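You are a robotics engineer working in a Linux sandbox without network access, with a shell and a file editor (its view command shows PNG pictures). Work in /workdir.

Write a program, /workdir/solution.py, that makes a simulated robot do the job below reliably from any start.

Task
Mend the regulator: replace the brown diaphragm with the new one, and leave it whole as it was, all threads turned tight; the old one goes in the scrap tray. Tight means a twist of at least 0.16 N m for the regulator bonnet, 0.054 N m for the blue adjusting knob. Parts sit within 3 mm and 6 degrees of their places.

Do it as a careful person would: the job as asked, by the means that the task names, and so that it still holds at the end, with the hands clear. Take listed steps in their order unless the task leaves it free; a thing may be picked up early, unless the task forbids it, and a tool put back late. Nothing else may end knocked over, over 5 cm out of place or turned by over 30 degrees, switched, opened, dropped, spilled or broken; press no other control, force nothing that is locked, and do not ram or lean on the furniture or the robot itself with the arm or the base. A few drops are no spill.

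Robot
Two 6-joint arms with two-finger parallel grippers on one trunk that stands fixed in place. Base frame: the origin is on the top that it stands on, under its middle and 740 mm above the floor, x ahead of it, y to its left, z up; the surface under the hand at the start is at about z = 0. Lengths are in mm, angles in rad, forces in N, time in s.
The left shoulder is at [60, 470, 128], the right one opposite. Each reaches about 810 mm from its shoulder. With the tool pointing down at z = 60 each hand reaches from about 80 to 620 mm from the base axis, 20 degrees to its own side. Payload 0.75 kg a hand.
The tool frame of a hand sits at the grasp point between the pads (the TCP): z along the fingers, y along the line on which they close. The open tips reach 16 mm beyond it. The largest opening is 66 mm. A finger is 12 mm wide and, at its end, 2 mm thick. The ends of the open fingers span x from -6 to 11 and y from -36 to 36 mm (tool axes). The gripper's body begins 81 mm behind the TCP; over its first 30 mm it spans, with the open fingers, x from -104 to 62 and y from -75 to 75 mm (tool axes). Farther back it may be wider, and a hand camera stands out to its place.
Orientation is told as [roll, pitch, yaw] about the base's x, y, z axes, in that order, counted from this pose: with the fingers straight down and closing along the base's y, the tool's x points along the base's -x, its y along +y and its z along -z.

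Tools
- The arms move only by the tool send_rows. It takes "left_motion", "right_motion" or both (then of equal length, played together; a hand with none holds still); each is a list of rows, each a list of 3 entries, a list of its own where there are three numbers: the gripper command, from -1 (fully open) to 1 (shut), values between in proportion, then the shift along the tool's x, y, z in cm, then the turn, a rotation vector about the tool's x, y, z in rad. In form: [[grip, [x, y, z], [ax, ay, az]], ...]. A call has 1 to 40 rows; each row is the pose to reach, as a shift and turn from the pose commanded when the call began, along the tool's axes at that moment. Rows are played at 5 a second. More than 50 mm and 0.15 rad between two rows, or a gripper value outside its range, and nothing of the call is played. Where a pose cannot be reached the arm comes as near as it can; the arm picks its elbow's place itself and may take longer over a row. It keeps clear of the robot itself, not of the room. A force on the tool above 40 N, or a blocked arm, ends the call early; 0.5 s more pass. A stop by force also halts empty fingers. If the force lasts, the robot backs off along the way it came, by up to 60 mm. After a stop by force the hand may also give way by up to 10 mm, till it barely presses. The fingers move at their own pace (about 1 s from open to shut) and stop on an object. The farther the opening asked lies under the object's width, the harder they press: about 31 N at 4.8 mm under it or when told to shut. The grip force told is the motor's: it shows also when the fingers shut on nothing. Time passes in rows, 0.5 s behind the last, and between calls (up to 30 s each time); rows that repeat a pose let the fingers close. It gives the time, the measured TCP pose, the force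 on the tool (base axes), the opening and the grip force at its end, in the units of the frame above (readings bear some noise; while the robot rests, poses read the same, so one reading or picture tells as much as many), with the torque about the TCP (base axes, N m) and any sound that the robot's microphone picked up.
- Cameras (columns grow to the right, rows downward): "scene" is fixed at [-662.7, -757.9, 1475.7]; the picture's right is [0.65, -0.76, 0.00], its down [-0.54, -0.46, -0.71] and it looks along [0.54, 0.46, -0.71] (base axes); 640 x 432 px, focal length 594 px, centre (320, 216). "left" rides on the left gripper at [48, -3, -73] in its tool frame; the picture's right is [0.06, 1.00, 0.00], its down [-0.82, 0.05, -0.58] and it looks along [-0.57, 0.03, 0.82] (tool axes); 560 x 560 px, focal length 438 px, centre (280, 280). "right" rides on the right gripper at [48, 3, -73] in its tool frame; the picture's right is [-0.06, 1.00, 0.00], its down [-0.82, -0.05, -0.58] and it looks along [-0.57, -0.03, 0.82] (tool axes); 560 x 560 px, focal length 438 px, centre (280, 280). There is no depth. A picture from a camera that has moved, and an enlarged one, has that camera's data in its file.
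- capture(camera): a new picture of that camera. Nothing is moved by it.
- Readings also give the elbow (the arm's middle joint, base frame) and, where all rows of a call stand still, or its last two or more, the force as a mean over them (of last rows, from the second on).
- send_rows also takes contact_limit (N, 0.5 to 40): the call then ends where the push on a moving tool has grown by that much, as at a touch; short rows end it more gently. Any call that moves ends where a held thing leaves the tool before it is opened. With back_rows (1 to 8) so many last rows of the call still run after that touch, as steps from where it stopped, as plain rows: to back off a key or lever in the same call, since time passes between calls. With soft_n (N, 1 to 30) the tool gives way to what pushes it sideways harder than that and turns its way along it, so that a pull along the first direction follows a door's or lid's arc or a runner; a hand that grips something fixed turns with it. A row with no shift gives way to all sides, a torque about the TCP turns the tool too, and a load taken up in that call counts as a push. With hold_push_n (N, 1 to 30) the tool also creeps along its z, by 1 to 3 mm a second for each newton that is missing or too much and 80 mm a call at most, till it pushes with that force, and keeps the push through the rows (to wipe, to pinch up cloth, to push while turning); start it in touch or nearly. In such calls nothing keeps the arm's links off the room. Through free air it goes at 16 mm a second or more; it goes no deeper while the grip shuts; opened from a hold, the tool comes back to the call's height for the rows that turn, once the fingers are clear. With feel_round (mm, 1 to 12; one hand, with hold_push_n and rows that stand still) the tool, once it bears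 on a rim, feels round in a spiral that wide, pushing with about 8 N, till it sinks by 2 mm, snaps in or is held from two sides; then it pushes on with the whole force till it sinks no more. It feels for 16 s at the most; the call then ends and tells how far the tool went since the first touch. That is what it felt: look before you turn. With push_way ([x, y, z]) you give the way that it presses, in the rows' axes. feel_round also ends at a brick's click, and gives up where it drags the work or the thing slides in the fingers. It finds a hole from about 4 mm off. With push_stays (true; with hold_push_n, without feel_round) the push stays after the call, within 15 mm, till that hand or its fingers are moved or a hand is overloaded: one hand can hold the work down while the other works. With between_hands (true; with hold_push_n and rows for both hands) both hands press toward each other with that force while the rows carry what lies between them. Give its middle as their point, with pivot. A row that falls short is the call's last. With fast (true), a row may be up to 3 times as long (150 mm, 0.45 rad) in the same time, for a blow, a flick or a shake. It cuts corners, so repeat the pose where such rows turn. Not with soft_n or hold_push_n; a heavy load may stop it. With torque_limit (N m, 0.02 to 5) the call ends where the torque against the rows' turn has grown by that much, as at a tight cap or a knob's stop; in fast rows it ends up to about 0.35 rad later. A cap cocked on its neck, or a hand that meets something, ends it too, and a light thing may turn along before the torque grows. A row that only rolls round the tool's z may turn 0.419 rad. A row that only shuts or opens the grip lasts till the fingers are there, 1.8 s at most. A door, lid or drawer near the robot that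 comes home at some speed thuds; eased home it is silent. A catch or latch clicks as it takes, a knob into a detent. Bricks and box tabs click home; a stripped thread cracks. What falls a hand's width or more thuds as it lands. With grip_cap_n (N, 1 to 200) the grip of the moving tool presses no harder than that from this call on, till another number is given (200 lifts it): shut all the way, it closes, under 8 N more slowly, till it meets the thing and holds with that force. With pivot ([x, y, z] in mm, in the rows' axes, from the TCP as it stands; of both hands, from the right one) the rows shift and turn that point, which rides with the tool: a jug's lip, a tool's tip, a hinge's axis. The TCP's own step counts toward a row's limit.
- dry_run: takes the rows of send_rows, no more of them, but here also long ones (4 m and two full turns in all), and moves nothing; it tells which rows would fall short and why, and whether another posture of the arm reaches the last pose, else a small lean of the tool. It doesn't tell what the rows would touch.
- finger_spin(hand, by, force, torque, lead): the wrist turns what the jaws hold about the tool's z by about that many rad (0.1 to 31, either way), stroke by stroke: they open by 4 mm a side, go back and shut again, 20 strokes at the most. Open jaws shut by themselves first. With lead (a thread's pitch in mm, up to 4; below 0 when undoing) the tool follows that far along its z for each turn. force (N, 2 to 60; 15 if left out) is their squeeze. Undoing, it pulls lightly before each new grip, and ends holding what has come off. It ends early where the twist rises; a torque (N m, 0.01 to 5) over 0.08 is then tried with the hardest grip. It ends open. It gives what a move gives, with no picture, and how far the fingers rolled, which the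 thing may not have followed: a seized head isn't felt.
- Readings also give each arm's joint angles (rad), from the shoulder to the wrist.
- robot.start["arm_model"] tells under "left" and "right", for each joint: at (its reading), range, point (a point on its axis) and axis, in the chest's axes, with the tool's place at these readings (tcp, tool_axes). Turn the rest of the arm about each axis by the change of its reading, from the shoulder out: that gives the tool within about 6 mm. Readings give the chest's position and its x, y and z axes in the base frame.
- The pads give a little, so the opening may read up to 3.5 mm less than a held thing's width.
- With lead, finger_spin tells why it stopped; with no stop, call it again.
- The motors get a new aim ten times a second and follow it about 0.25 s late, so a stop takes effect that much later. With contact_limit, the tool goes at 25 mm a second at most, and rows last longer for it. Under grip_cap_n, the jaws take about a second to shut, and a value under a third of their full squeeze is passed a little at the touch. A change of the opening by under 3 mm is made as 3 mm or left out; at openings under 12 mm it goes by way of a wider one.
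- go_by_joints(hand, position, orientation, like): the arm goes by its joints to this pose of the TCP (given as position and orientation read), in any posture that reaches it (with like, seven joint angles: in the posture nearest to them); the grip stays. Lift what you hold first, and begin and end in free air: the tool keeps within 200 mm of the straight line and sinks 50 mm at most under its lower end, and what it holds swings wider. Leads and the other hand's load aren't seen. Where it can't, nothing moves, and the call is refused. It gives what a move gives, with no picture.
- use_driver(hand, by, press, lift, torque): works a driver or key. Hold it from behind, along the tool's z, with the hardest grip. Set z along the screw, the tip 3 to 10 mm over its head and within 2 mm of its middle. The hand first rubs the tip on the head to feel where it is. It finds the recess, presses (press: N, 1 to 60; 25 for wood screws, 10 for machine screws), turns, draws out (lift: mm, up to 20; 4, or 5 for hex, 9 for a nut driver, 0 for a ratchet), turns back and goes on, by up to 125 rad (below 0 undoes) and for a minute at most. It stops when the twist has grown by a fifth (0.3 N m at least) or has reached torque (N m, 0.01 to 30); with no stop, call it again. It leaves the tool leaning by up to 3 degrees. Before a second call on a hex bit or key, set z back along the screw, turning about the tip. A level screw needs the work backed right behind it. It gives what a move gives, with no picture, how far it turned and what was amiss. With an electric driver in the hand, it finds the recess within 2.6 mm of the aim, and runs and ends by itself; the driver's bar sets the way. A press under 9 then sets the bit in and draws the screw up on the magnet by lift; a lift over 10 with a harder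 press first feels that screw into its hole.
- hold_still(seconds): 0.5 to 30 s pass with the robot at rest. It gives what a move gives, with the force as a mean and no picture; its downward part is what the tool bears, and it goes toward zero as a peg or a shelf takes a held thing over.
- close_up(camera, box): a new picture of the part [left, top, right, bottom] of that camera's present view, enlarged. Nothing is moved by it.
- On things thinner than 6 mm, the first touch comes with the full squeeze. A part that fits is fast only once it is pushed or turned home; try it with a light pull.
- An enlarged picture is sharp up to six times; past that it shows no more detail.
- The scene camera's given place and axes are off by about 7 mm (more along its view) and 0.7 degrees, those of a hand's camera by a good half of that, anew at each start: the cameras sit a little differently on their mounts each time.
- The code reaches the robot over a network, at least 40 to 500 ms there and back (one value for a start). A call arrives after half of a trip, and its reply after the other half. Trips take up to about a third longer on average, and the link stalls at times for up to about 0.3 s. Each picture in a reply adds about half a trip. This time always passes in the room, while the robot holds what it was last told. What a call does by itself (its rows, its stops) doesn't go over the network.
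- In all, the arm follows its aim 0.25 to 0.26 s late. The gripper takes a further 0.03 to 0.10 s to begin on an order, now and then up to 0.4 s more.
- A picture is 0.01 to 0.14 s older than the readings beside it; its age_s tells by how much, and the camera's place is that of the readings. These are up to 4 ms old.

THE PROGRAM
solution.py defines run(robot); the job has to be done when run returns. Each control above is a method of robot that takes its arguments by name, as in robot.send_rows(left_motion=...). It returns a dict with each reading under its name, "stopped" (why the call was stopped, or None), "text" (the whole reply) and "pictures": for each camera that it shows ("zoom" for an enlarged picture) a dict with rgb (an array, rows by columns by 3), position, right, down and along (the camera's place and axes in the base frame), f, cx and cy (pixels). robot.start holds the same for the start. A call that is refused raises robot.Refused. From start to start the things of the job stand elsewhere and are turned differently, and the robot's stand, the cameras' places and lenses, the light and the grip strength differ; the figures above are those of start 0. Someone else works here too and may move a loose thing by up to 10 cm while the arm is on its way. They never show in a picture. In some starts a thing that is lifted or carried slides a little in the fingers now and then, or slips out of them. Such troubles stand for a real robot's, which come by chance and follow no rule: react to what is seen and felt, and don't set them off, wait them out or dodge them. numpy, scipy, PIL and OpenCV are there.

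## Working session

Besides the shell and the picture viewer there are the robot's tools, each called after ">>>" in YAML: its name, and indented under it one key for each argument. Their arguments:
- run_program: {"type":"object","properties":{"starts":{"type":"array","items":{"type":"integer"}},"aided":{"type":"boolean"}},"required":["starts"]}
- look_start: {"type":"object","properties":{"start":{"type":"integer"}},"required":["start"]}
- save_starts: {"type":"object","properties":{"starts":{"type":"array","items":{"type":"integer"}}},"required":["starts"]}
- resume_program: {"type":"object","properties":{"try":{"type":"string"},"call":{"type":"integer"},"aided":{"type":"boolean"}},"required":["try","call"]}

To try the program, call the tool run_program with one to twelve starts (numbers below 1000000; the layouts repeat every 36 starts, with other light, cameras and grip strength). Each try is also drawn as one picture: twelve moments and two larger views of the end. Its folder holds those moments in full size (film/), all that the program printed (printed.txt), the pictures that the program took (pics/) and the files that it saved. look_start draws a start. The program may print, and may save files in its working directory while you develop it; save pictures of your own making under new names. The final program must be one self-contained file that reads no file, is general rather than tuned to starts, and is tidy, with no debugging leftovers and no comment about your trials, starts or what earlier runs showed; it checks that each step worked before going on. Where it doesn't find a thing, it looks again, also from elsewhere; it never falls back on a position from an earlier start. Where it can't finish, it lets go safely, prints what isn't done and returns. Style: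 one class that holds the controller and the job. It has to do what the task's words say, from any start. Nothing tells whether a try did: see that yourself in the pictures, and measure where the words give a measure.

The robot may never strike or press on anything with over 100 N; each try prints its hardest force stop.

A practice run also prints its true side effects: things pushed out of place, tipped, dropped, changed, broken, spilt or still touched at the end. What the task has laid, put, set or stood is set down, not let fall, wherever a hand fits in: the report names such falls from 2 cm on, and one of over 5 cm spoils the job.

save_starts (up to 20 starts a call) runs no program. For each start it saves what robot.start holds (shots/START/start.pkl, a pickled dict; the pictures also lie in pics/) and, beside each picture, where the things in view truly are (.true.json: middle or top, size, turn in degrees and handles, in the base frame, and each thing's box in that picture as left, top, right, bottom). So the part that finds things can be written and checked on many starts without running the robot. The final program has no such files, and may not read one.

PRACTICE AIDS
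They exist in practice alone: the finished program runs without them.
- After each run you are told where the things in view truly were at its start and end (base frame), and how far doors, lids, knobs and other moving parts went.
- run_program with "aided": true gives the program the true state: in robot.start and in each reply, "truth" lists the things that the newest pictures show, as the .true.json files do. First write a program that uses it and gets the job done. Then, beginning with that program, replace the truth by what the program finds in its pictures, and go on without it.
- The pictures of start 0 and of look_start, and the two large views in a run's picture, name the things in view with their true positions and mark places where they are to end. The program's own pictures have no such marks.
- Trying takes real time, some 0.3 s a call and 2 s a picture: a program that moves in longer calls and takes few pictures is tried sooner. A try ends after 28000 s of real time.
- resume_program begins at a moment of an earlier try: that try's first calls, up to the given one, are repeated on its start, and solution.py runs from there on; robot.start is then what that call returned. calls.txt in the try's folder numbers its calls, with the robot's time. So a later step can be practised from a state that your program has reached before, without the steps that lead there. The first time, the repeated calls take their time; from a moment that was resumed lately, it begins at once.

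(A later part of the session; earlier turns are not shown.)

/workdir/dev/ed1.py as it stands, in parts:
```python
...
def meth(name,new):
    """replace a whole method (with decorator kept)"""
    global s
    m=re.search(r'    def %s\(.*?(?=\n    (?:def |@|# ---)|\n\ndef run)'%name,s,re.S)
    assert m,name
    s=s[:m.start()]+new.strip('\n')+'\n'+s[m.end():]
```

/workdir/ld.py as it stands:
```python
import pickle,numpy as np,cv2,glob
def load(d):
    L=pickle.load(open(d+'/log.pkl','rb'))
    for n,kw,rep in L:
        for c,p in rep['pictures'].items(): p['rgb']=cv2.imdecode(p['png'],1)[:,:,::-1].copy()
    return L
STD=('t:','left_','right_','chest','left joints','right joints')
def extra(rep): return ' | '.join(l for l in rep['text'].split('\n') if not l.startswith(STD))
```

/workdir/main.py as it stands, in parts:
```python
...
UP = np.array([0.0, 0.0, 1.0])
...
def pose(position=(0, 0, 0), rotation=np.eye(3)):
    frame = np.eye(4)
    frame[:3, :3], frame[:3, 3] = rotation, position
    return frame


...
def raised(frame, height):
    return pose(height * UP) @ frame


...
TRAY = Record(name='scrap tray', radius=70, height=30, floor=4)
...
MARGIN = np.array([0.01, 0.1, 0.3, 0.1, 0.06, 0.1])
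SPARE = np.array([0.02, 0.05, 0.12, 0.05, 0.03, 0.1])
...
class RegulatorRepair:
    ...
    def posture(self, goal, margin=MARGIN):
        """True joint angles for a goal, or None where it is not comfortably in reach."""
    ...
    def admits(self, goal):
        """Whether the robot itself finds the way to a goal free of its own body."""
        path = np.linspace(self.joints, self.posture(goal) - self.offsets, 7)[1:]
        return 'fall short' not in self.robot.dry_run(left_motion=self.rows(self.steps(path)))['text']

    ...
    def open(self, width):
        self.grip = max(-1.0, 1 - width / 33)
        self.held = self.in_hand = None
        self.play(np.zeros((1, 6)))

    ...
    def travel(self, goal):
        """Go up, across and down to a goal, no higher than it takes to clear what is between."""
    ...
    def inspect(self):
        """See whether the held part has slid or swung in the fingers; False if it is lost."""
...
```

```bash
cd /workdir && sed -n 900,1400p main.py
```

```text
    def mistaken(self, view, part, place):
        """Whether the colour of the rubber shows a loose diaphragm to be the other one."""
        if part not in (NEW, OLD) or self.mounted(place):
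            return False
        ring = self.project(view, apply(place, arc(19, UP, 0, np.pi, 24, None)[0]))
        brown = np.median(map_coordinates(view.planes['brown'], ring.T[::-1], order=1)) > 0.13
        return brown != (part is OLD)

    def detect_tray(self, view, centre, reach):
        """The middle of a tray-sized patch of yellow near a centre, or None."""
        corner = np.array([centre[0] - reach - 60, centre[1] - reach - 60, TRAY.height / 2])
        flat = self.flatten(view, self.yellow(view), corner, 2.0, (int(reach + 60),) * 2)
        disc = np.float32(np.hypot(*np.mgrid[-30:31, -30:31]) < 30)
        score = cv2.filter2D(flat, -1, disc / disc.sum(), borderType=cv2.BORDER_CONSTANT)
        if score.max() < 0.35:
            return None
        row, column = np.unravel_index(score.argmax(), score.shape)
        return pose([corner[0] + 2 * column, corner[1] + 2 * row, 0])

    def yellow(self, view):
        """A view's pixels: 1 if yellow, -1 if not, 0 behind the fingers or the held part."""
        marks = np.float32(np.where(view.planes['yellow'] > 0.15, 1, -1) * view.free)
        if self.held:
            rims = [arc(self.held.radius + 2, z * UP, 0, np.pi, 16, None)[0]
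                    for z in (0, min(self.held.height, 40))]
            pixels = self.project(view, apply(view.tool @ self.in_hand, np.concatenate(rims)))
            cv2.fillConvexPoly(marks, cv2.convexHull(np.int32(pixels)), 0)
        return marks

    def search(self, part, views=()):
        """Survey the table for a part; a second view from aside tells it from a picture of it."""
        last = self.places.pop(part.name, None)
        for view in itertools.chain(views, self.survey(last)):
            found = self.detect(view, part, pose(self.underfoot(view)), 220)
            if found is None:
                continue
            for yaw in bearing(found[:3, 3] - self.shoulder) + np.array([0.6, -0.6, 0.0]):
                tool = self.vantage(found[:3, 3], 400, yaw)
                if tool is not None and apart(tool, view.tool) > 50 and self.move(tool):
                    again = self.detect(self.look(), part, found, 40)
                    if again is not None and apart(again, found) < (35 if part is TRAY else 8):
                        self.places[part.name] = again
                        return
                    break
        raise RuntimeError(f'the {part.name} was not found')

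    def relocate(self, part):
        """Look for a part that is not where it was: first round that place, then everywhere."""
        last = self.places[part.name]
        self.ascend(SAFE_HEIGHT - 40)
        tool = self.vantage(last[:3, 3] * [1, 1, 0], 400, bearing(last[:3, 3] - self.shoulder))
        if self.move(tool):
            view = self.look()
            found = self.detect(view, part, last, 130)
            if found is not None:
                self.places[part.name] = found
                return
        self.search(part)

    def bare_spots(self, part):
        """The best bare places on the table within easy reach, each with a cost."""
        cells = self.cells()[::5, ::5].reshape(-1, 3)
        bare = distance_transform_edt(self.table > 0)[::5, ::5].ravel() * MAP_CELL
        things = self.obstacles()
        room = beside(cells, things)
        route = np.linspace(self.regulator[:3, 3], cells, 6)
        passage = beside(route, things[things[:, 3] > 160]).min((0, 2), initial=np.inf)
        wanted = np.where(things[:, 3] > 80, 105, 50 + part.height / 2)
        reach = (cells - self.shoulder)[:, :2]
        inside = reach @ [np.sin(WAIST_RANGE[1]), np.cos(WAIST_RANGE[1])]
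        lacks = [(10, part.radius + 25 - bare), (1.5, 85 - bare), (4, (wanted - room).max(1)),
                 (20, part.radius + 20 - room.min(1)), (20, 30 - inside),
                 (10, abs(norm(reach, axis=1) - 375) - 180), (10, 110 - passage)]
        cost = sum(weight * np.maximum(0, lack) for weight, lack in lacks)
        cost += 0.25 * norm(cells - self.regulator[:3, 3], axis=1)
        for _ in range(12):
            best = cost.argmin()
            yield cost[best] / 5, pose(cells[best])
            cost[norm(cells - cells[best], axis=1) < 35] = np.inf

    # ------------------------------------------------------------ handling parts

    def grasps(self, part, place, leans=LEANS):
        """Tool poses to take a part at a place, or to stand it there, each with a cost."""
        grip = self.in_hand if self.held else pose(PADS, DOWN)
        point = apply(place, (0 if self.held else part.pinch) * UP)
        outward = bearing(point - self.shoulder)
        if self.mounted(place):
            options = [(bearing(self.regulator[:3, 0]) + roll, 0.0, abs(roll))
                       for roll in (0, -0.8, 0.8)]
        else:
            options = [(outward + roll, lean, 2 * abs(roll) + 80 * lean + 15 * (lean > UPRIGHT))
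                       for roll in np.arange(-2.7, 2.8, 0.3) for lean in leans]
        things = self.obstacles((part, TRAY) if self.binned(place) else (part,))
        visible = self.unhidden(part.outline, place)
        for yaw, lean, cost in options:
            rise = (part.radius if self.held else 8) * np.sin(lean)
            tool = leaning(point + rise * UP, yaw, lean, yaw) @ inv(grip)
            cost += 25 * sum(norm(difference(tool, tried) / [30, 30, 30, 0.7, 0.7, 0.7]) < 1
                             for tried in self.blocked)
            if not self.mounted(place):
                eye = apply(inv(place) @ tool, self.mount[:3, 3])
                cost += 20 * (1 - len(visible(eye)[0]) / len(part.outline(eye)[0]))
            yield cost + self.crowding(tool, part.opening, things), tool

    def choose(self, part, grasps):
        """The cheapest of these tool poses that the arm reaches and can draw back from."""
        for _, tool in sorted(grasps, key=lambda option: option[0]):
            ends = (tool, tool @ pose(-(part.height - part.pinch + 30) * UP))
            reachable = all(self.posture(end, MARGIN + SPARE) is not None for end in ends)
            if reachable and self.admits(tool):
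                return tool
        raise RuntimeError(f'the place for the {part.name} is out of reach')

    def pick(self, part):
        """Take hold of a part, looking at it anew on the way down; False if that fails."""
        self.open(part.opening)
        place = self.places[part.name]
        grasp = self.choose(part, self.grasps(part, place))
        above = part.height - part.pinch + 24
        if not self.travel(grasp @ pose(-above * UP)):
            self.blocked.append(grasp)
            return False
        for back in (above, 0, 0):
            found = self.detect(self.look(), part, place, 40)
            if found is None or (back == 0 and apart(found, place) > 6):
                self.blocked.append(grasp)
                self.move(self.tool @ pose(-(above - back) * UP), 12)
                self.relocate(part)
                return False
            shift = apply(found, part.pinch * UP) - apply(place, part.pinch * UP)
            place = self.places[part.name] = found
            grasp = pose(shift) @ grasp
            if norm(shift) > 15:
                return False
            if back:
                self.settle(grasp @ pose(-back * UP), 2.0, 3.0)
                self.move(raised(grasp, 2), 8)
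            elif self.settle(grasp, 1.1, 1.4, tries=0):
                break
            if not self.settle(grasp, 0.9, 1.2) and not self.settle(grasp, 2.0, 2.0, tries=0):
                break
        if self.settle(grasp, 2.0, 2.0, tries=0):
            self.shut(part.squeeze)
            if self.take(part, place):
                return self.lift(place[2, 3] + (18 if self.mounted(place) else 12))
        self.blocked.append(grasp)
        self.move(grasp @ pose(-above * UP), 8)
        return False

    def take(self, part, place):
        """Begin to carry the part that the jaws have shut on; False if they have missed it."""
        if not self.gripping(part.width):
            self.open(part.opening)
            return False
        view = self.look()
        place = inv(view.tool) @ place
        axis = DOWN @ place[:3, 2]
        guess = pose(place[:3, 3] * [1, 0, 1], DOWN @ turn([0, np.arctan2(axis[0], axis[2]), 0]))
        fit = self.fit(view, part.outline, view.tool @ guess, [1.5, 0.7, 0.7, 0.015, 0.02, 0.001],
                       CLOSING_IN, pose(part.pinch * UP))
        self.held = part
        self.in_hand = self.grasped = inv(view.tool) @ fit.pose if fit.share > 0.5 else guess
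        return True

    def inspect(self):
        """See whether the held part has slid or swung in the fingers; False if it is lost."""
        part = self.held
        self.places[part.name] = self.tool @ self.in_hand
        if not self.gripping(part.width):
            self.open(part.opening)
            return False
        view = self.look()
        slips = itertools.product(0.17 * np.arange(-4, 5), range(-8, part.height - part.pinch, 4))
        best, best_score = None, 0.42
        for doubt, lean, slide in sorted((0.2 * abs(lean) + 0.003 * abs(slide), lean, slide)
                                         for lean, slide in slips):
            if best_score > 0.85 - 2 * doubt and best is not None:
                break
            guess = pose(PADS, turn([0, lean, 0])) @ pose(slide * UP - PADS) @ self.grasped
            fit = self.fit(view, part.outline, view.tool @ guess, [0.5, 0.7, 3, 0.015, 0.12, 0.001],
                           CLOSING_IN, pose(apply(inv(guess), PADS)))
            if fit.share - doubt > best_score and fit.hits > 25:
                best, best_score = fit.pose, fit.share - doubt
        if best is None:
            self.feel_down()
            return False
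        self.in_hand, self.places[part.name] = inv(view.tool) @ best, best
        return True

    def feel_down(self):
        """Lower the held part by feel till it stands on something, and let go."""
        down = inv(self.aim)[:3, :3] @ -UP * (self.tool @ self.in_hand)[2, 3]
        self.play(np.outer(np.linspace(0, 1, 31)[1:], [*down, 0, 0, 0]), contact_limit=15)
        self.release(self.held)

    def lift(self, height):
        """Raise the held part till its foot is at this height; it is let go if it sticks."""
        rise = max(0.0, height - (self.tool @ self.in_hand)[2, 3])
        goal = raised(self.tool, rise)
        if self.posture(goal) is None:
            goal = self.tool @ pose(-rise * UP)
        self.move(goal, 8)
        if self.held and self.gripping(self.held.width) and self.tool[2, 3] < goal[2, 3] - 8:
            self.release(self.held)
        return self.held is not None

    def release(self, part):
        """Let go and draw the hand straight back; the part's pose as then seen, or None."""
        place = self.tool @ self.in_hand
        self.relax()
        self.open(part.opening)
        self.move(self.tool @ pose(-(part.height - part.pinch + 26) * UP), 8)
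        found = self.detect(self.look(), part, place, 40)
        self.places[part.name] = place if found is None else found
        return found

    def carry(self, place, height):
        """Carry the held part to a height above a place; False if it does not get there."""
        goal = raised(place, height + self.held.sink) @ inv(self.in_hand)
        return self.travel(goal) and self.inspect()

    def set_down(self, part, place):
        """Lower the held part onto a place and let go; its pose as then seen, or None."""
        if not self.move(raised(place, 4) @ inv(self.in_hand), 8) or not self.inspect():
            return None
        self.creep(place[2, 3] - 0.5, self.in_hand[:3, 3])
        return self.release(part)

    def over_tray(self, spot):
        """Whether all that the last view shows round a spot is the tray's yellow."""
        flat = self.flatten(self.view, self.yellow(self.view), spot[:3, 3] - [34, 34, 0], 2.0, (35, 35))
        return (flat > 0.5).sum() > max(40, 12 * (flat < -0.5).sum())

    def park(self, part):
        """Stand the held part on a bare spot of the table."""
        grasps = [(cost + more, tool) for cost, spot in self.bare_spots(part)
                  for more, tool in self.grasps(part, spot, leans=[0.0])]
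        place = self.choose(part, grasps) @ self.in_hand
        found = self.set_down(part, place) if self.carry(place, 22) else None
        if self.held:
            self.table[norm(self.cells() - place[:3, 3], axis=2) < 10] = 0
        return found is not None and tilt(found) < 0.15

    def discard(self, part):
        """Lay the held part in the scrap tray."""
        spot = raised(self.places[TRAY.name], TRAY.floor)
        place = self.choose(part, self.grasps(part, spot)) @ self.in_hand
        if not self.carry(place, TRAY.height + 10):
            return False
        if not self.over_tray(spot):
            self.relocate(TRAY)
            return False
        found = self.set_down(part, place)
        return found is not None and apart(found, spot) < 25

    def align(self, gate, across):
        """Bring the held part just over a gate, by sight of both; True if it was there.

        It will pass the gate on a swing of the shoulder, so the goal lies on that swing.
        """
        site, foot = self.site(self.view), self.in_hand[:3, 3]
        joints = self.posture(raised(site, gate) @ inv(self.in_hand))
        if joints is None:
            raise RuntimeError('the regulator is out of reach')
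        goal = self.chain(joints + self.swing(3, joints, foot))[0]
        if self.settle(goal, 1.3 * across, 1.6, foot, tries=0):
            return True
        if self.tool[2, 3] > goal[2, 3] + 7:
            self.move(raised(goal, 3), 6)
        self.settle(goal, across, max(1.3, 2 * across), foot)
        return False

    def install(self, part):
        """Lower the held part into its place in the regulator and see that it is seated."""
        clear = part.gates[0] + 12
        if tilt(self.in_hand) < UPRIGHT:
            if not self.carry(self.regulator, clear):
                return False
            for _ in range(7 + 3 * len(part.gates)):
                if tilt(self.in_hand) > UPRIGHT:
                    break
                site = self.site(self.view)
                place = inv(site) @ self.places[part.name]
                if place[2, 3] < part.drop + 1.5 and tilt(place) < 0.1:
                    found = self.release(part)
                    return found is not None and self.seated(part, found)
                gate = max([RIM] + [gate for gate in part.gates if gate < place[2, 3] + 2])
                if self.align(gate, part.play):
                    depth = part.drop if gate == RIM else gate - 4
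                    self.creep(site[2, 3] + depth, self.in_hand[:3, 3])
                if not self.inspect():
                    return False
            self.lift(clear)
        if self.inspect():
            self.park(part)
        return False

    def bring(self, part, deliver):
        """Pick a part up and deliver it, starting over whenever a check fails."""
        for _ in range(8):
            if self.bumps > 2:
                raise RuntimeError('the hand keeps running into something')
            if self.held is None:
                screwed = part is BONNET and self.mounted(self.places[part.name])
                if not (self.unscrew_bonnet() if screwed else self.pick(part)):
                    continue
            if self.inspect() and deliver(part):
                return
        raise RuntimeError(f'the {part.name} could not be put in its place')

    # ------------------------------------------------------------ threads

    def grip_thread(self, thread, wrist):
        """Shut the jaws on the knob or the bonnet, on its axis and with the wrist at this angle."""
        self.open(BONNET.opening)
        self.roll(self.joints[5] - wrist)
        yaw = bearing(-self.tool[:3, 0])
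        goal = upright(apply(self.regulator, thread.pinch * UP), yaw) @ HANGING @ pose(-PADS)
        if abs(goal[2, 3] - self.tool[2, 3]) > 8:
            self.move(goal, 10)
        self.settle(goal, 0.8, 1.5)
        self.shut(200)
        if not self.gripping(BONNET.width + 1):
            raise RuntimeError(f'the {thread.name} could not be gripped')

    def knob_height(self):
        """Rise off the knob and measure the height of its top."""
        self.open(BONNET.opening)
        self.ascend(180)
        for height, yaw in ((180, 0.0), (195, 0.7), (195, -0.7), (220, 0.0)):
            self.move(raised(self.regulator, height) @ upright([0, 0, 0], yaw) @ HANGING)
            view = self.look()
            site = self.site(view)
            fit = self.fit(view, knob_outline, raised(site, 53), [0.3, 0.3, 5, 0.002, 0.002, 0.001],
                           [5, 3, 1.5, 0.8])
            if fit.share > 0.5:
                return (inv(site) @ fit.pose)[2, 3] + BONNET.height
        raise RuntimeError('the knob is not to be seen on the regulator')

    def unscrew(self, thread, angle):
        strokes = int(np.ceil(angle / 4.4))
        for _ in range(strokes):
            self.grip_thread(thread, 1.7 - angle / strokes)
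            self.roll(-angle / strokes, 0.25, -angle / strokes * PITCH / (2 * np.pi))

    def unscrew_bonnet(self):
        """Turn the bonnet off its thread and lift it over the spring."""
        angle = 2 * np.pi * (BONNET.seat - self.places[BONNET.name][2, 3]) / PITCH + 4.4
        for _ in range(5):
            self.unscrew(BONNET_THREAD, max(angle, 2.0))
            before = self.tool
            self.move(raised(before, 7) @ upright([0, 0, 0], -0.15), 2)
            rise = self.tool[2, 3] - before[2, 3]
            if rise > 4:
                self.places[BONNET.name] = raised(self.regulator, BONNET.seat + rise)
                taken = self.take(BONNET, self.places[BONNET.name])
                return taken and self.lift(SPRING.seat + SPRING.height + 8)
            self.move(before, 2)
            angle = 4.0
        raise RuntimeError('the bonnet did not come off')

    def tighten(self, thread):
        """Turn in strokes till the twist rises, then in small steps; True once it is enough."""
        for _ in range(int(thread.turns * 2 * np.pi / 3.8) + 5):
            self.grip_thread(thread, 2.2)
            if self.roll(3.8, 0.1, 3.8 * PITCH / (2 * np.pi), torque_limit=thread.brake):
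                continue
            twists = [self.twist()]
            while len(twists) < 12 and np.mean(twists[-2:]) < thread.twist:
                self.roll(0.035)
                twists.append(self.twist())
            if np.mean(twists[-2:]) >= thread.least:
                self.relax()
                return True
        return False

    def twist(self):
        return self.reply['left_ft_torque'][2]

    # ------------------------------------------------------------ the job

    def prepare(self):
        """Find everything, and stand a new diaphragm closer that takes a leaning hand."""
        self.clear_right_hand()
        self.find_regulator()
        self.calibrate()
        views = list(self.survey())
        for view in views:
            self.chart(view)
        self.find_leaflet()
        self.search(TRAY, views)
        self.search(NEW, views)
        grasp = self.choose(NEW, self.grasps(NEW, self.places[NEW.name]))
        for part, height in ((OLD, OLD.seat), (SPRING, SPRING.seat), (BONNET, CLOSED)):
            self.places[part.name] = raised(self.regulator, height)
        if tilt(grasp) > UPRIGHT and self.crowding(grasp, NEW.opening, self.obstacles([NEW])) < 20:
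            self.bring(NEW, self.park)

    def back_off_knob(self):
        self.travel(raised(self.regulator, 185) @ HANGING)
        self.closed_height = self.knob_height()
        missing = KNOB_THREAD.turns
        for _ in range(3):
            self.unscrew(KNOB_THREAD, 2 * np.pi * missing)
            self.open_height = self.knob_height()
            missing = KNOB_THREAD.turns - (self.open_height - self.closed_height) / PITCH
            if missing < 0.8:
                return
        raise RuntimeError('the knob did not turn')

    def close_bonnet(self):
        """Screw the bonnet on; where it comes tight too high, it is taken off and set on anew."""
        for _ in range(3):
            self.bring(BONNET, self.install)
            tight = self.tighten(BONNET_THREAD)
            rise = self.knob_height() - self.open_height
            if tight and rise < 1.2:
                return
            self.places[BONNET.name] = raised(self.regulator, CLOSED + max(0.0, rise))
        raise RuntimeError('the bonnet did not come tight')

    def close_knob(self):
        for _ in range(2):
            if self.tighten(KNOB_THREAD) and abs(self.knob_height() - self.closed_height) < 1.2:
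                return
        raise RuntimeError('the knob did not come tight at its former height')

    def withdraw(self):
        """Put down whatever is still held and take the hand clear."""
        for _ in range(3):
            with suppress(RuntimeError):
                if self.held and self.inspect():
                    self.park(self.held)
        if self.held:
            self.feel_down()
        self.open(66)
        self.ascend(SAFE_HEIGHT - 40)

    def run(self):
        steps = [('find the regulator, the new diaphragm and the tray', self.prepare),
                 ('back off the knob', self.back_off_knob),
                 ('take off the bonnet', partial(self.bring, BONNET, self.park)),
                 ('take out the spring', partial(self.bring, SPRING, self.park)),
                 ('scrap the brown diaphragm', partial(self.bring, OLD, self.discard)),
                 ('fit the new diaphragm', partial(self.bring, NEW, self.install)),
                 ('put back the spring', partial(self.bring, SPRING, self.install)),
                 ('put back and tighten the bonnet', self.close_bonnet),
                 ('tighten the knob', self.close_knob)]
        try:
            while steps:
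                steps[0][1]()
                steps.pop(0)
            print('The regulator is mended.')
        except (RuntimeError, self.robot.Refused) as trouble:
            print(f'Stopped: {trouble}. Not done: ' + '; '.join(name for name, _ in steps) + '.')
        with suppress(self.robot.Refused):
            self.withdraw()


def run(robot):
    RegulatorRepair(robot).run()
```

```bash
cd /workdir && cat dev/ed1.py | head -30; cat hook.py; cat mk.sh; cat ol.sh; cat ins.sh; cat dbg.sh
```

```text
import re
s=open('main.py').read()
def rep(a,b,n=1):
    global s
    assert s.count(a)==n,(s.count(a),a)
    s=s.replace(a,b)
def meth(name,new):
    """replace a whole method (with decorator kept)"""
    global s
    m=re.search(r'    def %s\(.*?(?=\n    (?:def |@|# ---)|\n\ndef run)'%name,s,re.S)
    assert m,name
    s=s[:m.start()]+new.strip('\n')+'\n'+s[m.end():]


# ======== development hooks (not part of the final program) ========
import pickle as _pk, time as _tm, traceback as _tb
np.set_printoptions(suppress=True, precision=2, linewidth=220)
class Logged:
    def __init__(s,robot):
        s._r=robot; s.start=robot.start; s.Refused=robot.Refused; s.log=[('start',{},s._strip(robot.start))]; s.truth={}
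    def _strip(s,rep):
        o=dict(rep); o['pictures']={c:{**{k:v for k,v in p.items() if k!='rgb'},'png':cv2.imencode('.png',p['rgb'][:,:,::-1])[1]} for c,p in rep.get('pictures',{}).items()}
        return o
    def __getattr__(s,n):
        f=getattr(s._r,n)
        def g(**kw):
            rep=f(**kw); s.log.append((n,kw,s._strip(rep)))
            x=' | '.join(l for l in rep['text'].split('\n') if not l.startswith(('t:','left_','right_','chest','left joints','right joints')))
            if n not in('capture','close_up') and (x.strip() or rep.get('stopped')): _p('!!',rep.get('stopped'),x[:300])
            for t in rep.get('truth',[]):
                if 'centre' in t and any(k in t['name'] for k in('diaph','bonnet','knob','spring','tray','leaflet')):
                    k=(t['centre'],t.get('tilt'))
                    if s.truth.get(t['name'])!=k: s.truth[t['name']]=k;_p('   TRUE',t['name'],t['centre'],'tilt',t.get('tilt'),t.get('foot_top_z'))
            return rep
        return g
_D=Record(f=None,depth=0,robot=None)
def _p(*a):
    if _D.f: print('%4d'%(len(_D.robot.log)-1),' '*_D.depth,*a,file=_D.f,flush=True)
def _s(x):
    if isinstance(x,np.ndarray) and x.shape==(4,4): return '<%s t%.1f y%.0f>'%(x[:3,3].round(1),np.degrees(tilt(x)),np.degrees(bearing(x[:3,0]*np.sign(x[2,2]))))
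    if isinstance(x,Record):
        if hasattr(x,'name'): return x.name
        if hasattr(x,'share'): return 'fit(%s %d %.2f)'%(_s(x.pose),x.hits,x.share)
        return 'view'
    if isinstance(x,(tuple,list)): return '('+','.join(map(_s,x))+')'
    if isinstance(x,(float,np.floating)): return '%.2f'%x
    if callable(x): return getattr(x,'__name__','f')
    return str(x)
def _wrap(name,big):
    f=getattr(RegulatorRepair,name)
    def g(self,*a,**k):
        if big: _p('>',name,*map(_s,a),'t=%s'%self.reply['t'])
        n=len(_D.robot.log);_D.depth+=1
        try: r=f(self,*a,**k)
        finally: _D.depth-=1
        x=''
        if name in('settle','move','creep'):
            if name=='settle' and len(_D.robot.log)==n and k.get('tries')==0: return r
            x='n=%d at %s'%(len(_D.robot.log)-n,_s(self.tool))
            if name!='creep' and a[0] is not None: x+=' err %s'%difference(a[0],self.tool)[:3].round(1)
            x+=' F%s'%self.reply['left_wrist_force']
        if name=='inspect' and self.held: x='in_hand %s axis %s place %s'%(self.in_hand[:3,3],np.degrees(self.in_hand[:2,2]).round(1),_s(self.places[self.held.name]))
        if name=='shut': x='gap %s force %s'%(self.reply['left_finger_gap'],self.reply['left_gripper_force'])
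        if name=='roll': x='q6 %.2f T%s F%s %s'%(self.joints[5],self.reply['left_ft_torque'],self.reply['left_wrist_force'],_s(self.tool))
        if name=='calibrate': x='offsets %s mount %s reg %s gain %s sag %s drag %s'%(np.degrees(self.offsets),difference(self.mount,self.read_mount)*[1,1,1,57,57,57],_s(self.regulator),self.gain,(self.sag*1e3).round(0),(self.drag*1e3).round(0))
        if name=='fit': _p('  fit',getattr(a[1],'__name__','part')[:6],_s(r));return r
        _p('<' if big else ' ',name,*([] if big or name in('move','settle','choose') else map(_s,a)),'->',_s(r),x)
        return r
    setattr(RegulatorRepair,name,g)
for _n in 'find_regulator calibrate search relocate pick set_down park discard install bring tighten unscrew release back_off_knob unscrew_bonnet close_bonnet close_knob withdraw'.split(): _wrap(_n,True)
for _n in 'move settle creep roll shut detect inspect spot_regulator site choose align seated knob_height over_tray fit find_fingertips admits'.split(): _wrap(_n,False)
def run(robot,out='dbg.txt'):
    _D.robot=robot=Logged(robot);_D.f=open(out,'w');_D.job=job=RegulatorRepair(robot);t=_tm.process_time()
    try: job.run()
    except Exception: _tb.print_exc();_p(_tb.format_exc())
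    finally:
        print('calls',len(robot.log),'t',job.reply['t'],'cpu %.0f'%(_tm.process_time()-t))
        if out=='dbg.txt': _pk.dump(robot.log,open('log.pkl','wb'))
cd /workdir; cat main.py hook.py > solution.py; python3 -c "import solution"
# outline of a run: big steps and trouble only
for r in "$@"; do d=$(ls -d /workdir/runs/$r* | tail -1); echo "== $d"; grep -E '> (bring|relocate|search|park|tighten)|< .*-> False|stopped|heard|inspect -> False|left the|Error' $d/dbg.txt | sed -E 's/  */ /g; s/ t=[0-9.]+//; s/ (g|None) / /; s/diaphragm//; s/\(the readings.*//; s/the force on the tool passed its limit/F/' | grep -v "torque\|twist" | cut -c1-70 | tr '\n' ';'; echo; done
# compact trace of install attempts
sh dbg.sh $1 $2 $3 | grep -E "inspect|move|creep|settle|> install|> park|< install|< pick|stopped" | sed -E 's/ -> True//; s/ n=/ n/; s/in_hand//; s/ y-?[0-9]+>/>/; s/place //; s/ at / /; s/ F\[.*, (.*)\]/ F\1/; s/ t=.*//' | awk '/> install/{on=1} /> park|< install/{if(on)print; on=0} on' | cut -c1-110
# usage: dbg.sh run from to [fit]
d=$(ls -d /workdir/runs/$1* | tail -1); awk -v a=${2:-0} -v b=${3:-99999} '$1>=a && $1<=b' $d/dbg.txt | (if [ -z "$4" ]; then grep -v '  fit '; else cat; fi) | sed 's/  */ /g' | cut -c1-200
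```

```bash
cd /workdir && cat bench.py; ls; ls runs | tail -30
```

```text
# offline access to recorded views, with each run's calibration taken from its dbg.txt
import re,glob,numpy as np,cv2,functools
from ld import load
import main as M
from main import *
np.set_printoptions(suppress=True,precision=2,linewidth=200)
num=lambda s:np.array([float(x) for x in re.findall(r'-?\d+\.?\d*(?:e-?\d+)?',s)])
def frame_of(s):
    v=num(s);return upright(v[:3],np.radians(v[4]))
class Run:
    def __init__(s,p):
        s.dir=sorted(glob.glob('runs/%s'%p))[-1];s.L=load(s.dir);s.lines=open(s.dir+'/dbg.txt').read().split('\n');s.name=p
        class R: start=s.L[0][2]
        j=s.job=RegulatorRepair(R)
        l=next(l for l in s.lines if '< calibrate' in l)
        m=re.search(r'offsets (\[.*?\]) mount (\[.*?\]) reg (<.*?>) gain (\[.*?\])',l)
        j.offsets=np.radians(num(m[1]));d=num(m[2])
        j.mount=pose(j.read_mount[:3,3]+d[:3],turn(d[3:]/57)@j.read_mount[:3,:3])
        j.regulator=frame_of(m[3]);j.gain=np.float32(num(m[4]))
    def reply(s,i): return next(s.L[k][2] for k in range(i,-1,-1) if 'left_joint angles' in s.L[k][2])
    def view(s,i):
        p=s.L[i][2]['pictures']['left'];j=s.job;rep=s.reply(i)
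        q=j.solve(camera_pose(p)@inv(j.read_mount),np.take(rep['left_joint angles'],JOINTS))
        return j.develop(Record(rgb=p['rgb'],joints=q,gap=rep['left_finger_gap'],focal=p['f'],centre=np.array([p['cx'],p['cy']])-.5))
    def find(s,pat):
        return [(int(l.split()[0]),l) for l in s.lines if re.search(pat,l) and l.split()[0].isdigit()]
    def truth(s,i,name):
        for k in range(i,-1,-1):
            for t in s.L[k][2].get('truth',[]):
                if t['name']==name and 'centre' in t: return t
def draw(j,v,shape,frame,z=1,im=None,col=(0,255,0)):
    if im is None: im=cv2.resize(v.rgb[:,:,::-1],None,fx=z,fy=z,interpolation=cv2.INTER_CUBIC).copy()
    eye=apply(inv(frame),v.camera[:3,3])
    for p in j.project(v,apply(frame,shape(eye)[0])):
        cv2.circle(im,tuple(np.int32(np.round(((p+.5)*z-.5)*16))),22,col,-1,cv2.LINE_AA,4)
    return im
def sheet(ims,cols,fn='v/a.jpg',labels=None):
    ims=list(ims)
    if labels:
        for im,l in zip(ims,labels): cv2.putText(im,str(l),(4,16),0,.55,(0,0,255),2)
    ims+=[np.zeros_like(ims[0])]*(-len(ims)%cols)
    cv2.imwrite(fn,np.vstack([np.hstack(ims[k:k+cols]) for k in range(0,len(ims),cols)]),[1,88])
bench.py
cal1.pkl
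cal1.py
cal25.pkl
core.py
dbg.sh
dev
devlog.py
geo10.py
geo2.pkl
geo2.py
geo3.py
geo4.py
geo5.py
geo6.py
geo7.py
geo8.py
geo9.py
hook.py
ins.sh
last.sh
lay.py
ld.py
lib1.py
lib2.py
main.py
mk.sh
mont.py
ol.sh
old
pics
pics.py
rp.py
runs
shots
solution.py
start0
t1.py
t10.py
t11.py
t12.py
t13.py
t14.py
t15.py
t16.py
t17.py
t18.py
t19.py
t2.py
t20.py
t21.py
t3.py
t4.py
t5.py
t6.py
t7.py
t8.py
t9.py
v
034_start10
034_start11
034_start12
034_start17
034_start2
034_start9
035_start11
035_start12
035_start17
035_start18
035_start2
035_start33
036_start13
036_start14
036_start15
036_start16
036_start18
036_start7
037_start15
037_start18
037_start19
037_start20
037_start21
037_start22
038_start59
038_start60
038_start61
038_start62
038_start63
038_start64
```

```bash
cd /workdir && cp main.py old/main_038.py && python3 - <<'E'
exec(open('dev/ed1.py').read())
meth('choose','''
    def choose(self, part, grasps):
        """The cheapest of these tool poses that the arm reaches, and can come to and leave."""
        for _, tool in sorted(grasps, key=lambda option: option[0]):
            ends = [tool, tool @ pose(-(part.height - part.pinch + 30) * UP)]
            if self.held:
                ends.append(raised(tool, TRAY.height + 15))
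            reachable = all(self.posture(end, MARGIN + SPARE) is not None for end in ends)
            if reachable and self.admits(tool):
                return tool
        raise RuntimeError(f'the place for the {part.name} is out of reach')
''')
meth('carry','''
    def carry(self, place, height):
        """Carry the held part to a height above a place; False if it does not get there."""
        tool = place @ inv(self.in_hand)
        if self.travel(raised(tool, height + self.held.sink)):
            return self.inspect()
        self.blocked.append(tool)
        return False
''')
open('main.py','w').write(s)
E
sh mk.sh; sh dbg.sh 038_start64 0 9999 | grep -n "discard" | head -3
```

```text
276: 186 > discard brown diaphragm t=368.9
281: 187 < discard -> False 
283: 188 > discard brown diaphragm t=368.9
```

>>> run_program:
  starts: [64,65,66,67,68,70,71]
  aided: true

```text
start 64: the program ran to its end; ended at 725 s after 399 calls; force stops 0; side effects: none; picture: runs/039_start64/film.png
truly, at the start (base frame, mm): new diaphragm middle [210.0, -66.0, 9.0], turned -143.0 degrees; regulator bonnet middle [250.0, 70.0, 84.0], turned -90.0 degrees; blue adjusting knob middle [250.0, 70.0, 129.0], turned -90.0 degrees; scrap tray top [347.0, -117.0, 4.0], turned -104.0 degrees; scrap tray middle [347.0, -117.0, 15.0], turned -104.0 degrees; leaflet middle [556.0, 61.0, 133.0], turned -91.0 degrees
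truly, at the end (base frame, mm): regulator bonnet middle [250.0, 70.0, 84.0], turned -7.0 degrees; blue adjusting knob middle [250.0, 70.0, 129.0], turned -7.0 degrees; brown diaphragm middle [349.0, -124.0, 13.0], turned 179.0 degrees; scrap tray top [346.0, -117.0, 4.0], turned -104.0 degrees; red hose middle [275.0, -537.0, 5.0]; red hose plug middle [368.0, -465.0, 9.0], turned -90.0 degrees; blue hose plug middle [368.0, -405.0, 9.0], turned -90.0 degrees; red hose plug middle [368.0, -610.0, 9.0], turned -90.0 degrees; scrap tray middle [346.0, -117.0, 15.0], turned -104.0 degrees; leaflet middle [556.0, 61.0, 133.0], turned -91.0 degrees; hose chart middle [630.0, -700.0, 148.0], turned -90.0 degrees
The regulator is mended.
calls 400 t 725.4 cpu 18

start 65: the program ran to its end; ended at 711 s after 396 calls; force stops 0; side effects: none; picture: runs/039_start65/film.png
truly, at the start (base frame, mm): new diaphragm middle [378.0, 172.0, 9.0], turned -12.0 degrees; regulator bonnet middle [300.0, 320.0, 84.0], turned -90.0 degrees; blue adjusting knob middle [300.0, 320.0, 129.0], turned -90.0 degrees; scrap tray top [337.0, -6.0, 4.0], turned -121.0 degrees; leaflet middle [603.0, 281.0, 133.0], turned -97.0 degrees; red hose plug middle [418.0, -360.0, 9.0], turned -90.0 degrees; red hose middle [325.0, -287.0, 5.0]; red hose plug middle [418.0, -215.0, 9.0], turned -90.0 degrees; hose chart middle [680.0, -450.0, 148.0], turned -90.0 degrees
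truly, at the end (base frame, mm): regulator bonnet middle [300.0, 320.0, 84.0], turned -45.0 degrees; blue adjusting knob middle [300.0, 320.0, 129.0], turned -45.0 degrees; brown diaphragm middle [339.0, -5.0, 13.0], turned 163.0 degrees; scrap tray top [337.0, -6.0, 4.0], turned -121.0 degrees; leaflet middle [603.0, 281.0, 133.0], turned -97.0 degrees; red hose plug middle [418.0, -360.0, 9.0], turned -90.0 degrees; red hose middle [325.0, -287.0, 5.0]; scrap tray middle [337.0, -6.0, 15.0], turned -121.0 degrees; red hose plug middle [418.0, -215.0, 9.0], turned -90.0 degrees; hose chart middle [680.0, -450.0, 148.0], turned -90.0 degrees
The regulator is mended.
calls 397 t 710.5 cpu 17

start 66: the program ran to its end; ended at 973 s after 460 calls; force stops 0; side effects: none; picture: runs/039_start66/film.png
truly, at the start (base frame, mm): new diaphragm middle [140.0, 35.0, 9.0], turned -149.0 degrees; regulator bonnet middle [200.0, 120.0, 84.0], turned -90.0 degrees; blue adjusting knob middle [200.0, 120.0, 129.0], turned -90.0 degrees; scrap tray top [247.0, -130.0, 4.0], turned -57.0 degrees; red hose plug middle [318.0, -415.0, 9.0], turned -90.0 degrees; red hose plug middle [318.0, -560.0, 9.0], turned -90.0 degrees; red hose middle [225.0, -487.0, 5.0]; work gloves middle [468.0, 526.0, 13.0], turned -170.0 degrees; blue hose plug middle [318.0, -355.0, 9.0], turned -90.0 degrees; hose chart middle [580.0, -650.0, 148.0], turned -90.0 degrees; leaflet middle [512.0, 71.0, 133.0], turned -91.0 degrees
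truly, at the end (base frame, mm): regulator bonnet middle [200.0, 120.0, 84.0], turned -42.0 degrees; blue adjusting knob middle [200.0, 120.0, 129.0], turned -42.0 degrees; brown diaphragm middle [245.0, -129.0, 13.0], turned 150.0 degrees; scrap tray top [247.0, -130.0, 4.0], turned -57.0 degrees; red hose plug middle [318.0, -415.0, 9.0], turned -90.0 degrees; red hose plug middle [318.0, -560.0, 9.0], turned -90.0 degrees; red hose middle [225.0, -487.0, 5.0]; blue hose plug middle [318.0, -355.0, 9.0], turned -90.0 degrees; leaflet middle [512.0, 71.0, 133.0], turned -91.0 degrees; scrap tray middle [247.0, -130.0, 15.0], turned -57.0 degrees; hose chart middle [580.0, -650.0, 148.0], turned -90.0 degrees
The regulator is mended.
calls 461 t 972.7 cpu 18

start 67: the program ran to its end; ended at 773 s after 411 calls; force stops 0; side effects: none; picture: runs/039_start67/film.png
truly, at the start (base frame, mm): new diaphragm middle [246.0, 133.0, 9.0], turned 6.0 degrees; regulator bonnet middle [300.0, 270.0, 84.0], turned -90.0 degrees; blue adjusting knob middle [300.0, 270.0, 129.0], turned -90.0 degrees; scrap tray top [298.0, -36.0, 4.0], turned -79.0 degrees; red hose plug middle [418.0, -410.0, 9.0], turned -90.0 degrees; red hose middle [325.0, -337.0, 5.0]; leaflet middle [603.0, 307.0, 133.0], turned -82.0 degrees; red hose plug middle [418.0, -265.0, 9.0], turned -90.0 degrees; hose chart middle [680.0, -500.0, 148.0], turned -90.0 degrees
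truly, at the end (base frame, mm): regulator bonnet middle [300.0, 270.0, 84.0], turned 7.0 degrees; blue adjusting knob middle [300.0, 270.0, 129.0], turned 7.0 degrees; brown diaphragm middle [301.0, -38.0, 13.0], turned 159.0 degrees; scrap tray top [298.0, -36.0, 4.0], turned -79.0 degrees; red hose plug middle [418.0, -410.0, 9.0], turned -90.0 degrees; leaflet middle [603.0, 307.0, 133.0], turned -82.0 degrees; red hose middle [325.0, -337.0, 5.0]; scrap tray middle [298.0, -36.0, 15.0], turned -79.0 degrees; red hose plug middle [418.0, -265.0, 9.0], turned -90.0 degrees; hose chart middle [680.0, -500.0, 148.0], turned -90.0 degrees
The regulator is mended.
calls 412 t 773.2 cpu 17

start 68: the program ran to its end; ended at 772 s after 425 calls; force stops 0; side effects: none; picture: runs/039_start68/film.png
truly, at the start (base frame, mm): new diaphragm middle [118.0, 80.0, 9.0], turned 30.0 degrees; regulator bonnet middle [200.0, 320.0, 84.0], turned -90.0 degrees; blue adjusting knob middle [200.0, 320.0, 129.0], turned -90.0 degrees; scrap tray top [267.0, 80.0, 4.0], turned -114.0 degrees; leaflet middle [491.0, 256.0, 133.0], turned -101.0 degrees; red hose plug middle [318.0, -360.0, 9.0], turned -90.0 degrees; hose chart middle [580.0, -450.0, 148.0], turned -90.0 degrees; red hose middle [225.0, -287.0, 5.0]; scrap tray middle [267.0, 80.0, 15.0], turned -114.0 degrees; red hose plug middle [318.0, -215.0, 9.0], turned -90.0 degrees
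truly, at the end (base frame, mm): regulator bonnet middle [200.0, 320.0, 84.0], turned -9.0 degrees; blue adjusting knob middle [200.0, 320.0, 129.0], turned -9.0 degrees; brown diaphragm middle [271.0, 83.0, 13.0], turned 161.0 degrees; scrap tray top [267.0, 80.0, 4.0], turned -114.0 degrees; red hose plug middle [318.0, -360.0, 9.0], turned -90.0 degrees; leaflet middle [491.0, 256.0, 133.0], turned -101.0 degrees; hose chart middle [580.0, -450.0, 148.0], turned -90.0 degrees; scrap tray middle [267.0, 80.0, 15.0], turned -114.0 degrees; red hose middle [225.0, -287.0, 5.0]; red hose plug middle [318.0, -215.0, 9.0], turned -90.0 degrees
The regulator is mended.
calls 426 t 771.9 cpu 18

start 70: the program ran to its end; ended at 901 s after 428 calls; force stops 0; side effects: none; picture: runs/039_start70/film.png
truly, at the start (base frame, mm): new diaphragm middle [113.0, 33.0, 9.0], turned -154.0 degrees; regulator bonnet middle [250.0, 270.0, 84.0], turned -90.0 degrees; blue adjusting knob middle [250.0, 270.0, 129.0], turned -90.0 degrees; scrap tray top [263.0, 122.0, 4.0], turned 42.0 degrees; leaflet middle [477.0, 192.0, 133.0], turned -92.0 degrees; red hose plug middle [368.0, -410.0, 9.0], turned -90.0 degrees; red hose middle [275.0, -337.0, 5.0]; scrap tray middle [263.0, 122.0, 15.0], turned 42.0 degrees; red hose plug middle [368.0, -265.0, 9.0], turned -90.0 degrees; hose chart middle [630.0, -500.0, 148.0], turned -90.0 degrees; blue hose plug middle [368.0, -205.0, 9.0], turned -90.0 degrees
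truly, at the end (base frame, mm): regulator bonnet middle [250.0, 270.0, 84.0], turned -40.0 degrees; blue adjusting knob middle [250.0, 270.0, 129.0], turned -40.0 degrees; brown diaphragm middle [267.0, 123.0, 13.0], turned 166.0 degrees; scrap tray top [263.0, 122.0, 4.0], turned 42.0 degrees; scrap tray middle [263.0, 122.0, 15.0], turned 42.0 degrees; leaflet middle [477.0, 192.0, 133.0], turned -92.0 degrees; red hose plug middle [368.0, -410.0, 9.0], turned -90.0 degrees; red hose middle [275.0, -337.0, 5.0]; red hose plug middle [368.0, -265.0, 9.0], turned -90.0 degrees; hose chart middle [630.0, -500.0, 148.0], turned -90.0 degrees; blue hose plug middle [368.0, -205.0, 9.0], turned -90.0 degrees
The regulator is mended.
calls 429 t 901.0 cpu 18

start 71: the program ran to its end; ended at 951 s after 433 calls; force stops 0; side effects: none; picture: runs/039_start71/film.png
truly, at the start (base frame, mm): new diaphragm middle [163.0, 91.0, 9.0], turned 132.0 degrees; regulator bonnet middle [200.0, 220.0, 84.0], turned -90.0 degrees; blue adjusting knob middle [200.0, 220.0, 129.0], turned -90.0 degrees; scrap tray top [226.0, -100.0, 4.0], turned -72.0 degrees; leaflet middle [442.0, 168.0, 133.0], turned -94.0 degrees; red hose plug middle [318.0, -460.0, 9.0], turned -90.0 degrees; red hose middle [225.0, -387.0, 5.0]; red hose plug middle [318.0, -315.0, 9.0], turned -90.0 degrees; hose chart middle [580.0, -550.0, 148.0], turned -90.0 degrees; work gloves middle [468.0, 626.0, 13.0], turned -170.0 degrees
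truly, at the end (base frame, mm): regulator bonnet middle [200.0, 220.0, 84.0], turned 48.0 degrees; blue adjusting knob middle [200.0, 220.0, 129.0], turned 48.0 degrees; brown diaphragm middle [229.0, -99.0, 13.0], turned 150.0 degrees; scrap tray top [226.0, -100.0, 4.0], turned -72.0 degrees; leaflet middle [442.0, 168.0, 133.0], turned -94.0 degrees; red hose plug middle [318.0, -460.0, 9.0], turned -90.0 degrees; red hose middle [225.0, -387.0, 5.0]; red hose plug middle [318.0, -315.0, 9.0], turned -90.0 degrees; hose chart middle [580.0, -550.0, 148.0], turned -90.0 degrees; blue hose plug middle [318.0, -255.0, 9.0], turned -90.0 degrees; scrap tray middle [226.0, -100.0, 15.0], turned -72.0 degrees
The regulator is mended.
calls 434 t 951.2 cpu 17
```

```bash
cd /workdir && sh ol.sh 039_start66 039_start70 039_start71 039_start68
```

```text
== /workdir/runs/039_start66
 59 > search scrap tray (view,view,view,view,view,view,view,view,view,; 62 > search new  (view,view,view,view,view,view,view,view,view,view); 89 > bring bonnet g; 130 > park bonnet; 150 > bring spring g; 162 > park spring; 180 > bring brown  g; 207 > bring new  g; 223 > park new ; 241 < install -> False ; 285 > bring spring g; 320 > bring bonnet g; 378 > tighten bonnet; 421 > tighten knob;
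== /workdir/runs/039_start70
 59 > search scrap tray (view,view,view,view,view,view,view,view,view,; 62 > search new  (view,view,view,view,view,view,view,view,view,view); 65 > bring new  g; 83 > park new ; 127 > bring bonnet g; 156 > park bonnet; 172 > bring spring g; 185 > park spring; 199 > bring brown  g; 227 > bring new  g; 262 > bring spring g; 299 > bring bonnet g; 358 > tighten bonnet; 396 > tighten knob;
== /workdir/runs/039_start71
 58 > search scrap tray (view,view,view,view,view,view,view,view,view,; 61 > search new  (view,view,view,view,view,view,view,view,view,view); 89 > bring bonnet g; 116 > park bonnet; 136 > bring spring g; 149 > park spring; 167 > bring brown  g; 195 > bring new  g; 225 > bring spring g; 270 < install -> False ; 302 > bring bonnet g; 360 > tighten bonnet; 393 > tighten knob;
== /workdir/runs/039_start68
 61 > search scrap tray (view,view,view,view,view,view,view,view,view,; 64 > search new  (view,view,view,view,view,view,view,view,view,view); 67 > bring new  g; 82 > park new ; 122 > bring bonnet g; 151 > park bonnet; 170 > bring spring g; 185 > park spring; 201 > bring brown  g; 229 > bring new  g; 269 > bring spring g; 308 > bring bonnet g; 360 > tighten bonnet; 395 > tighten knob;
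```

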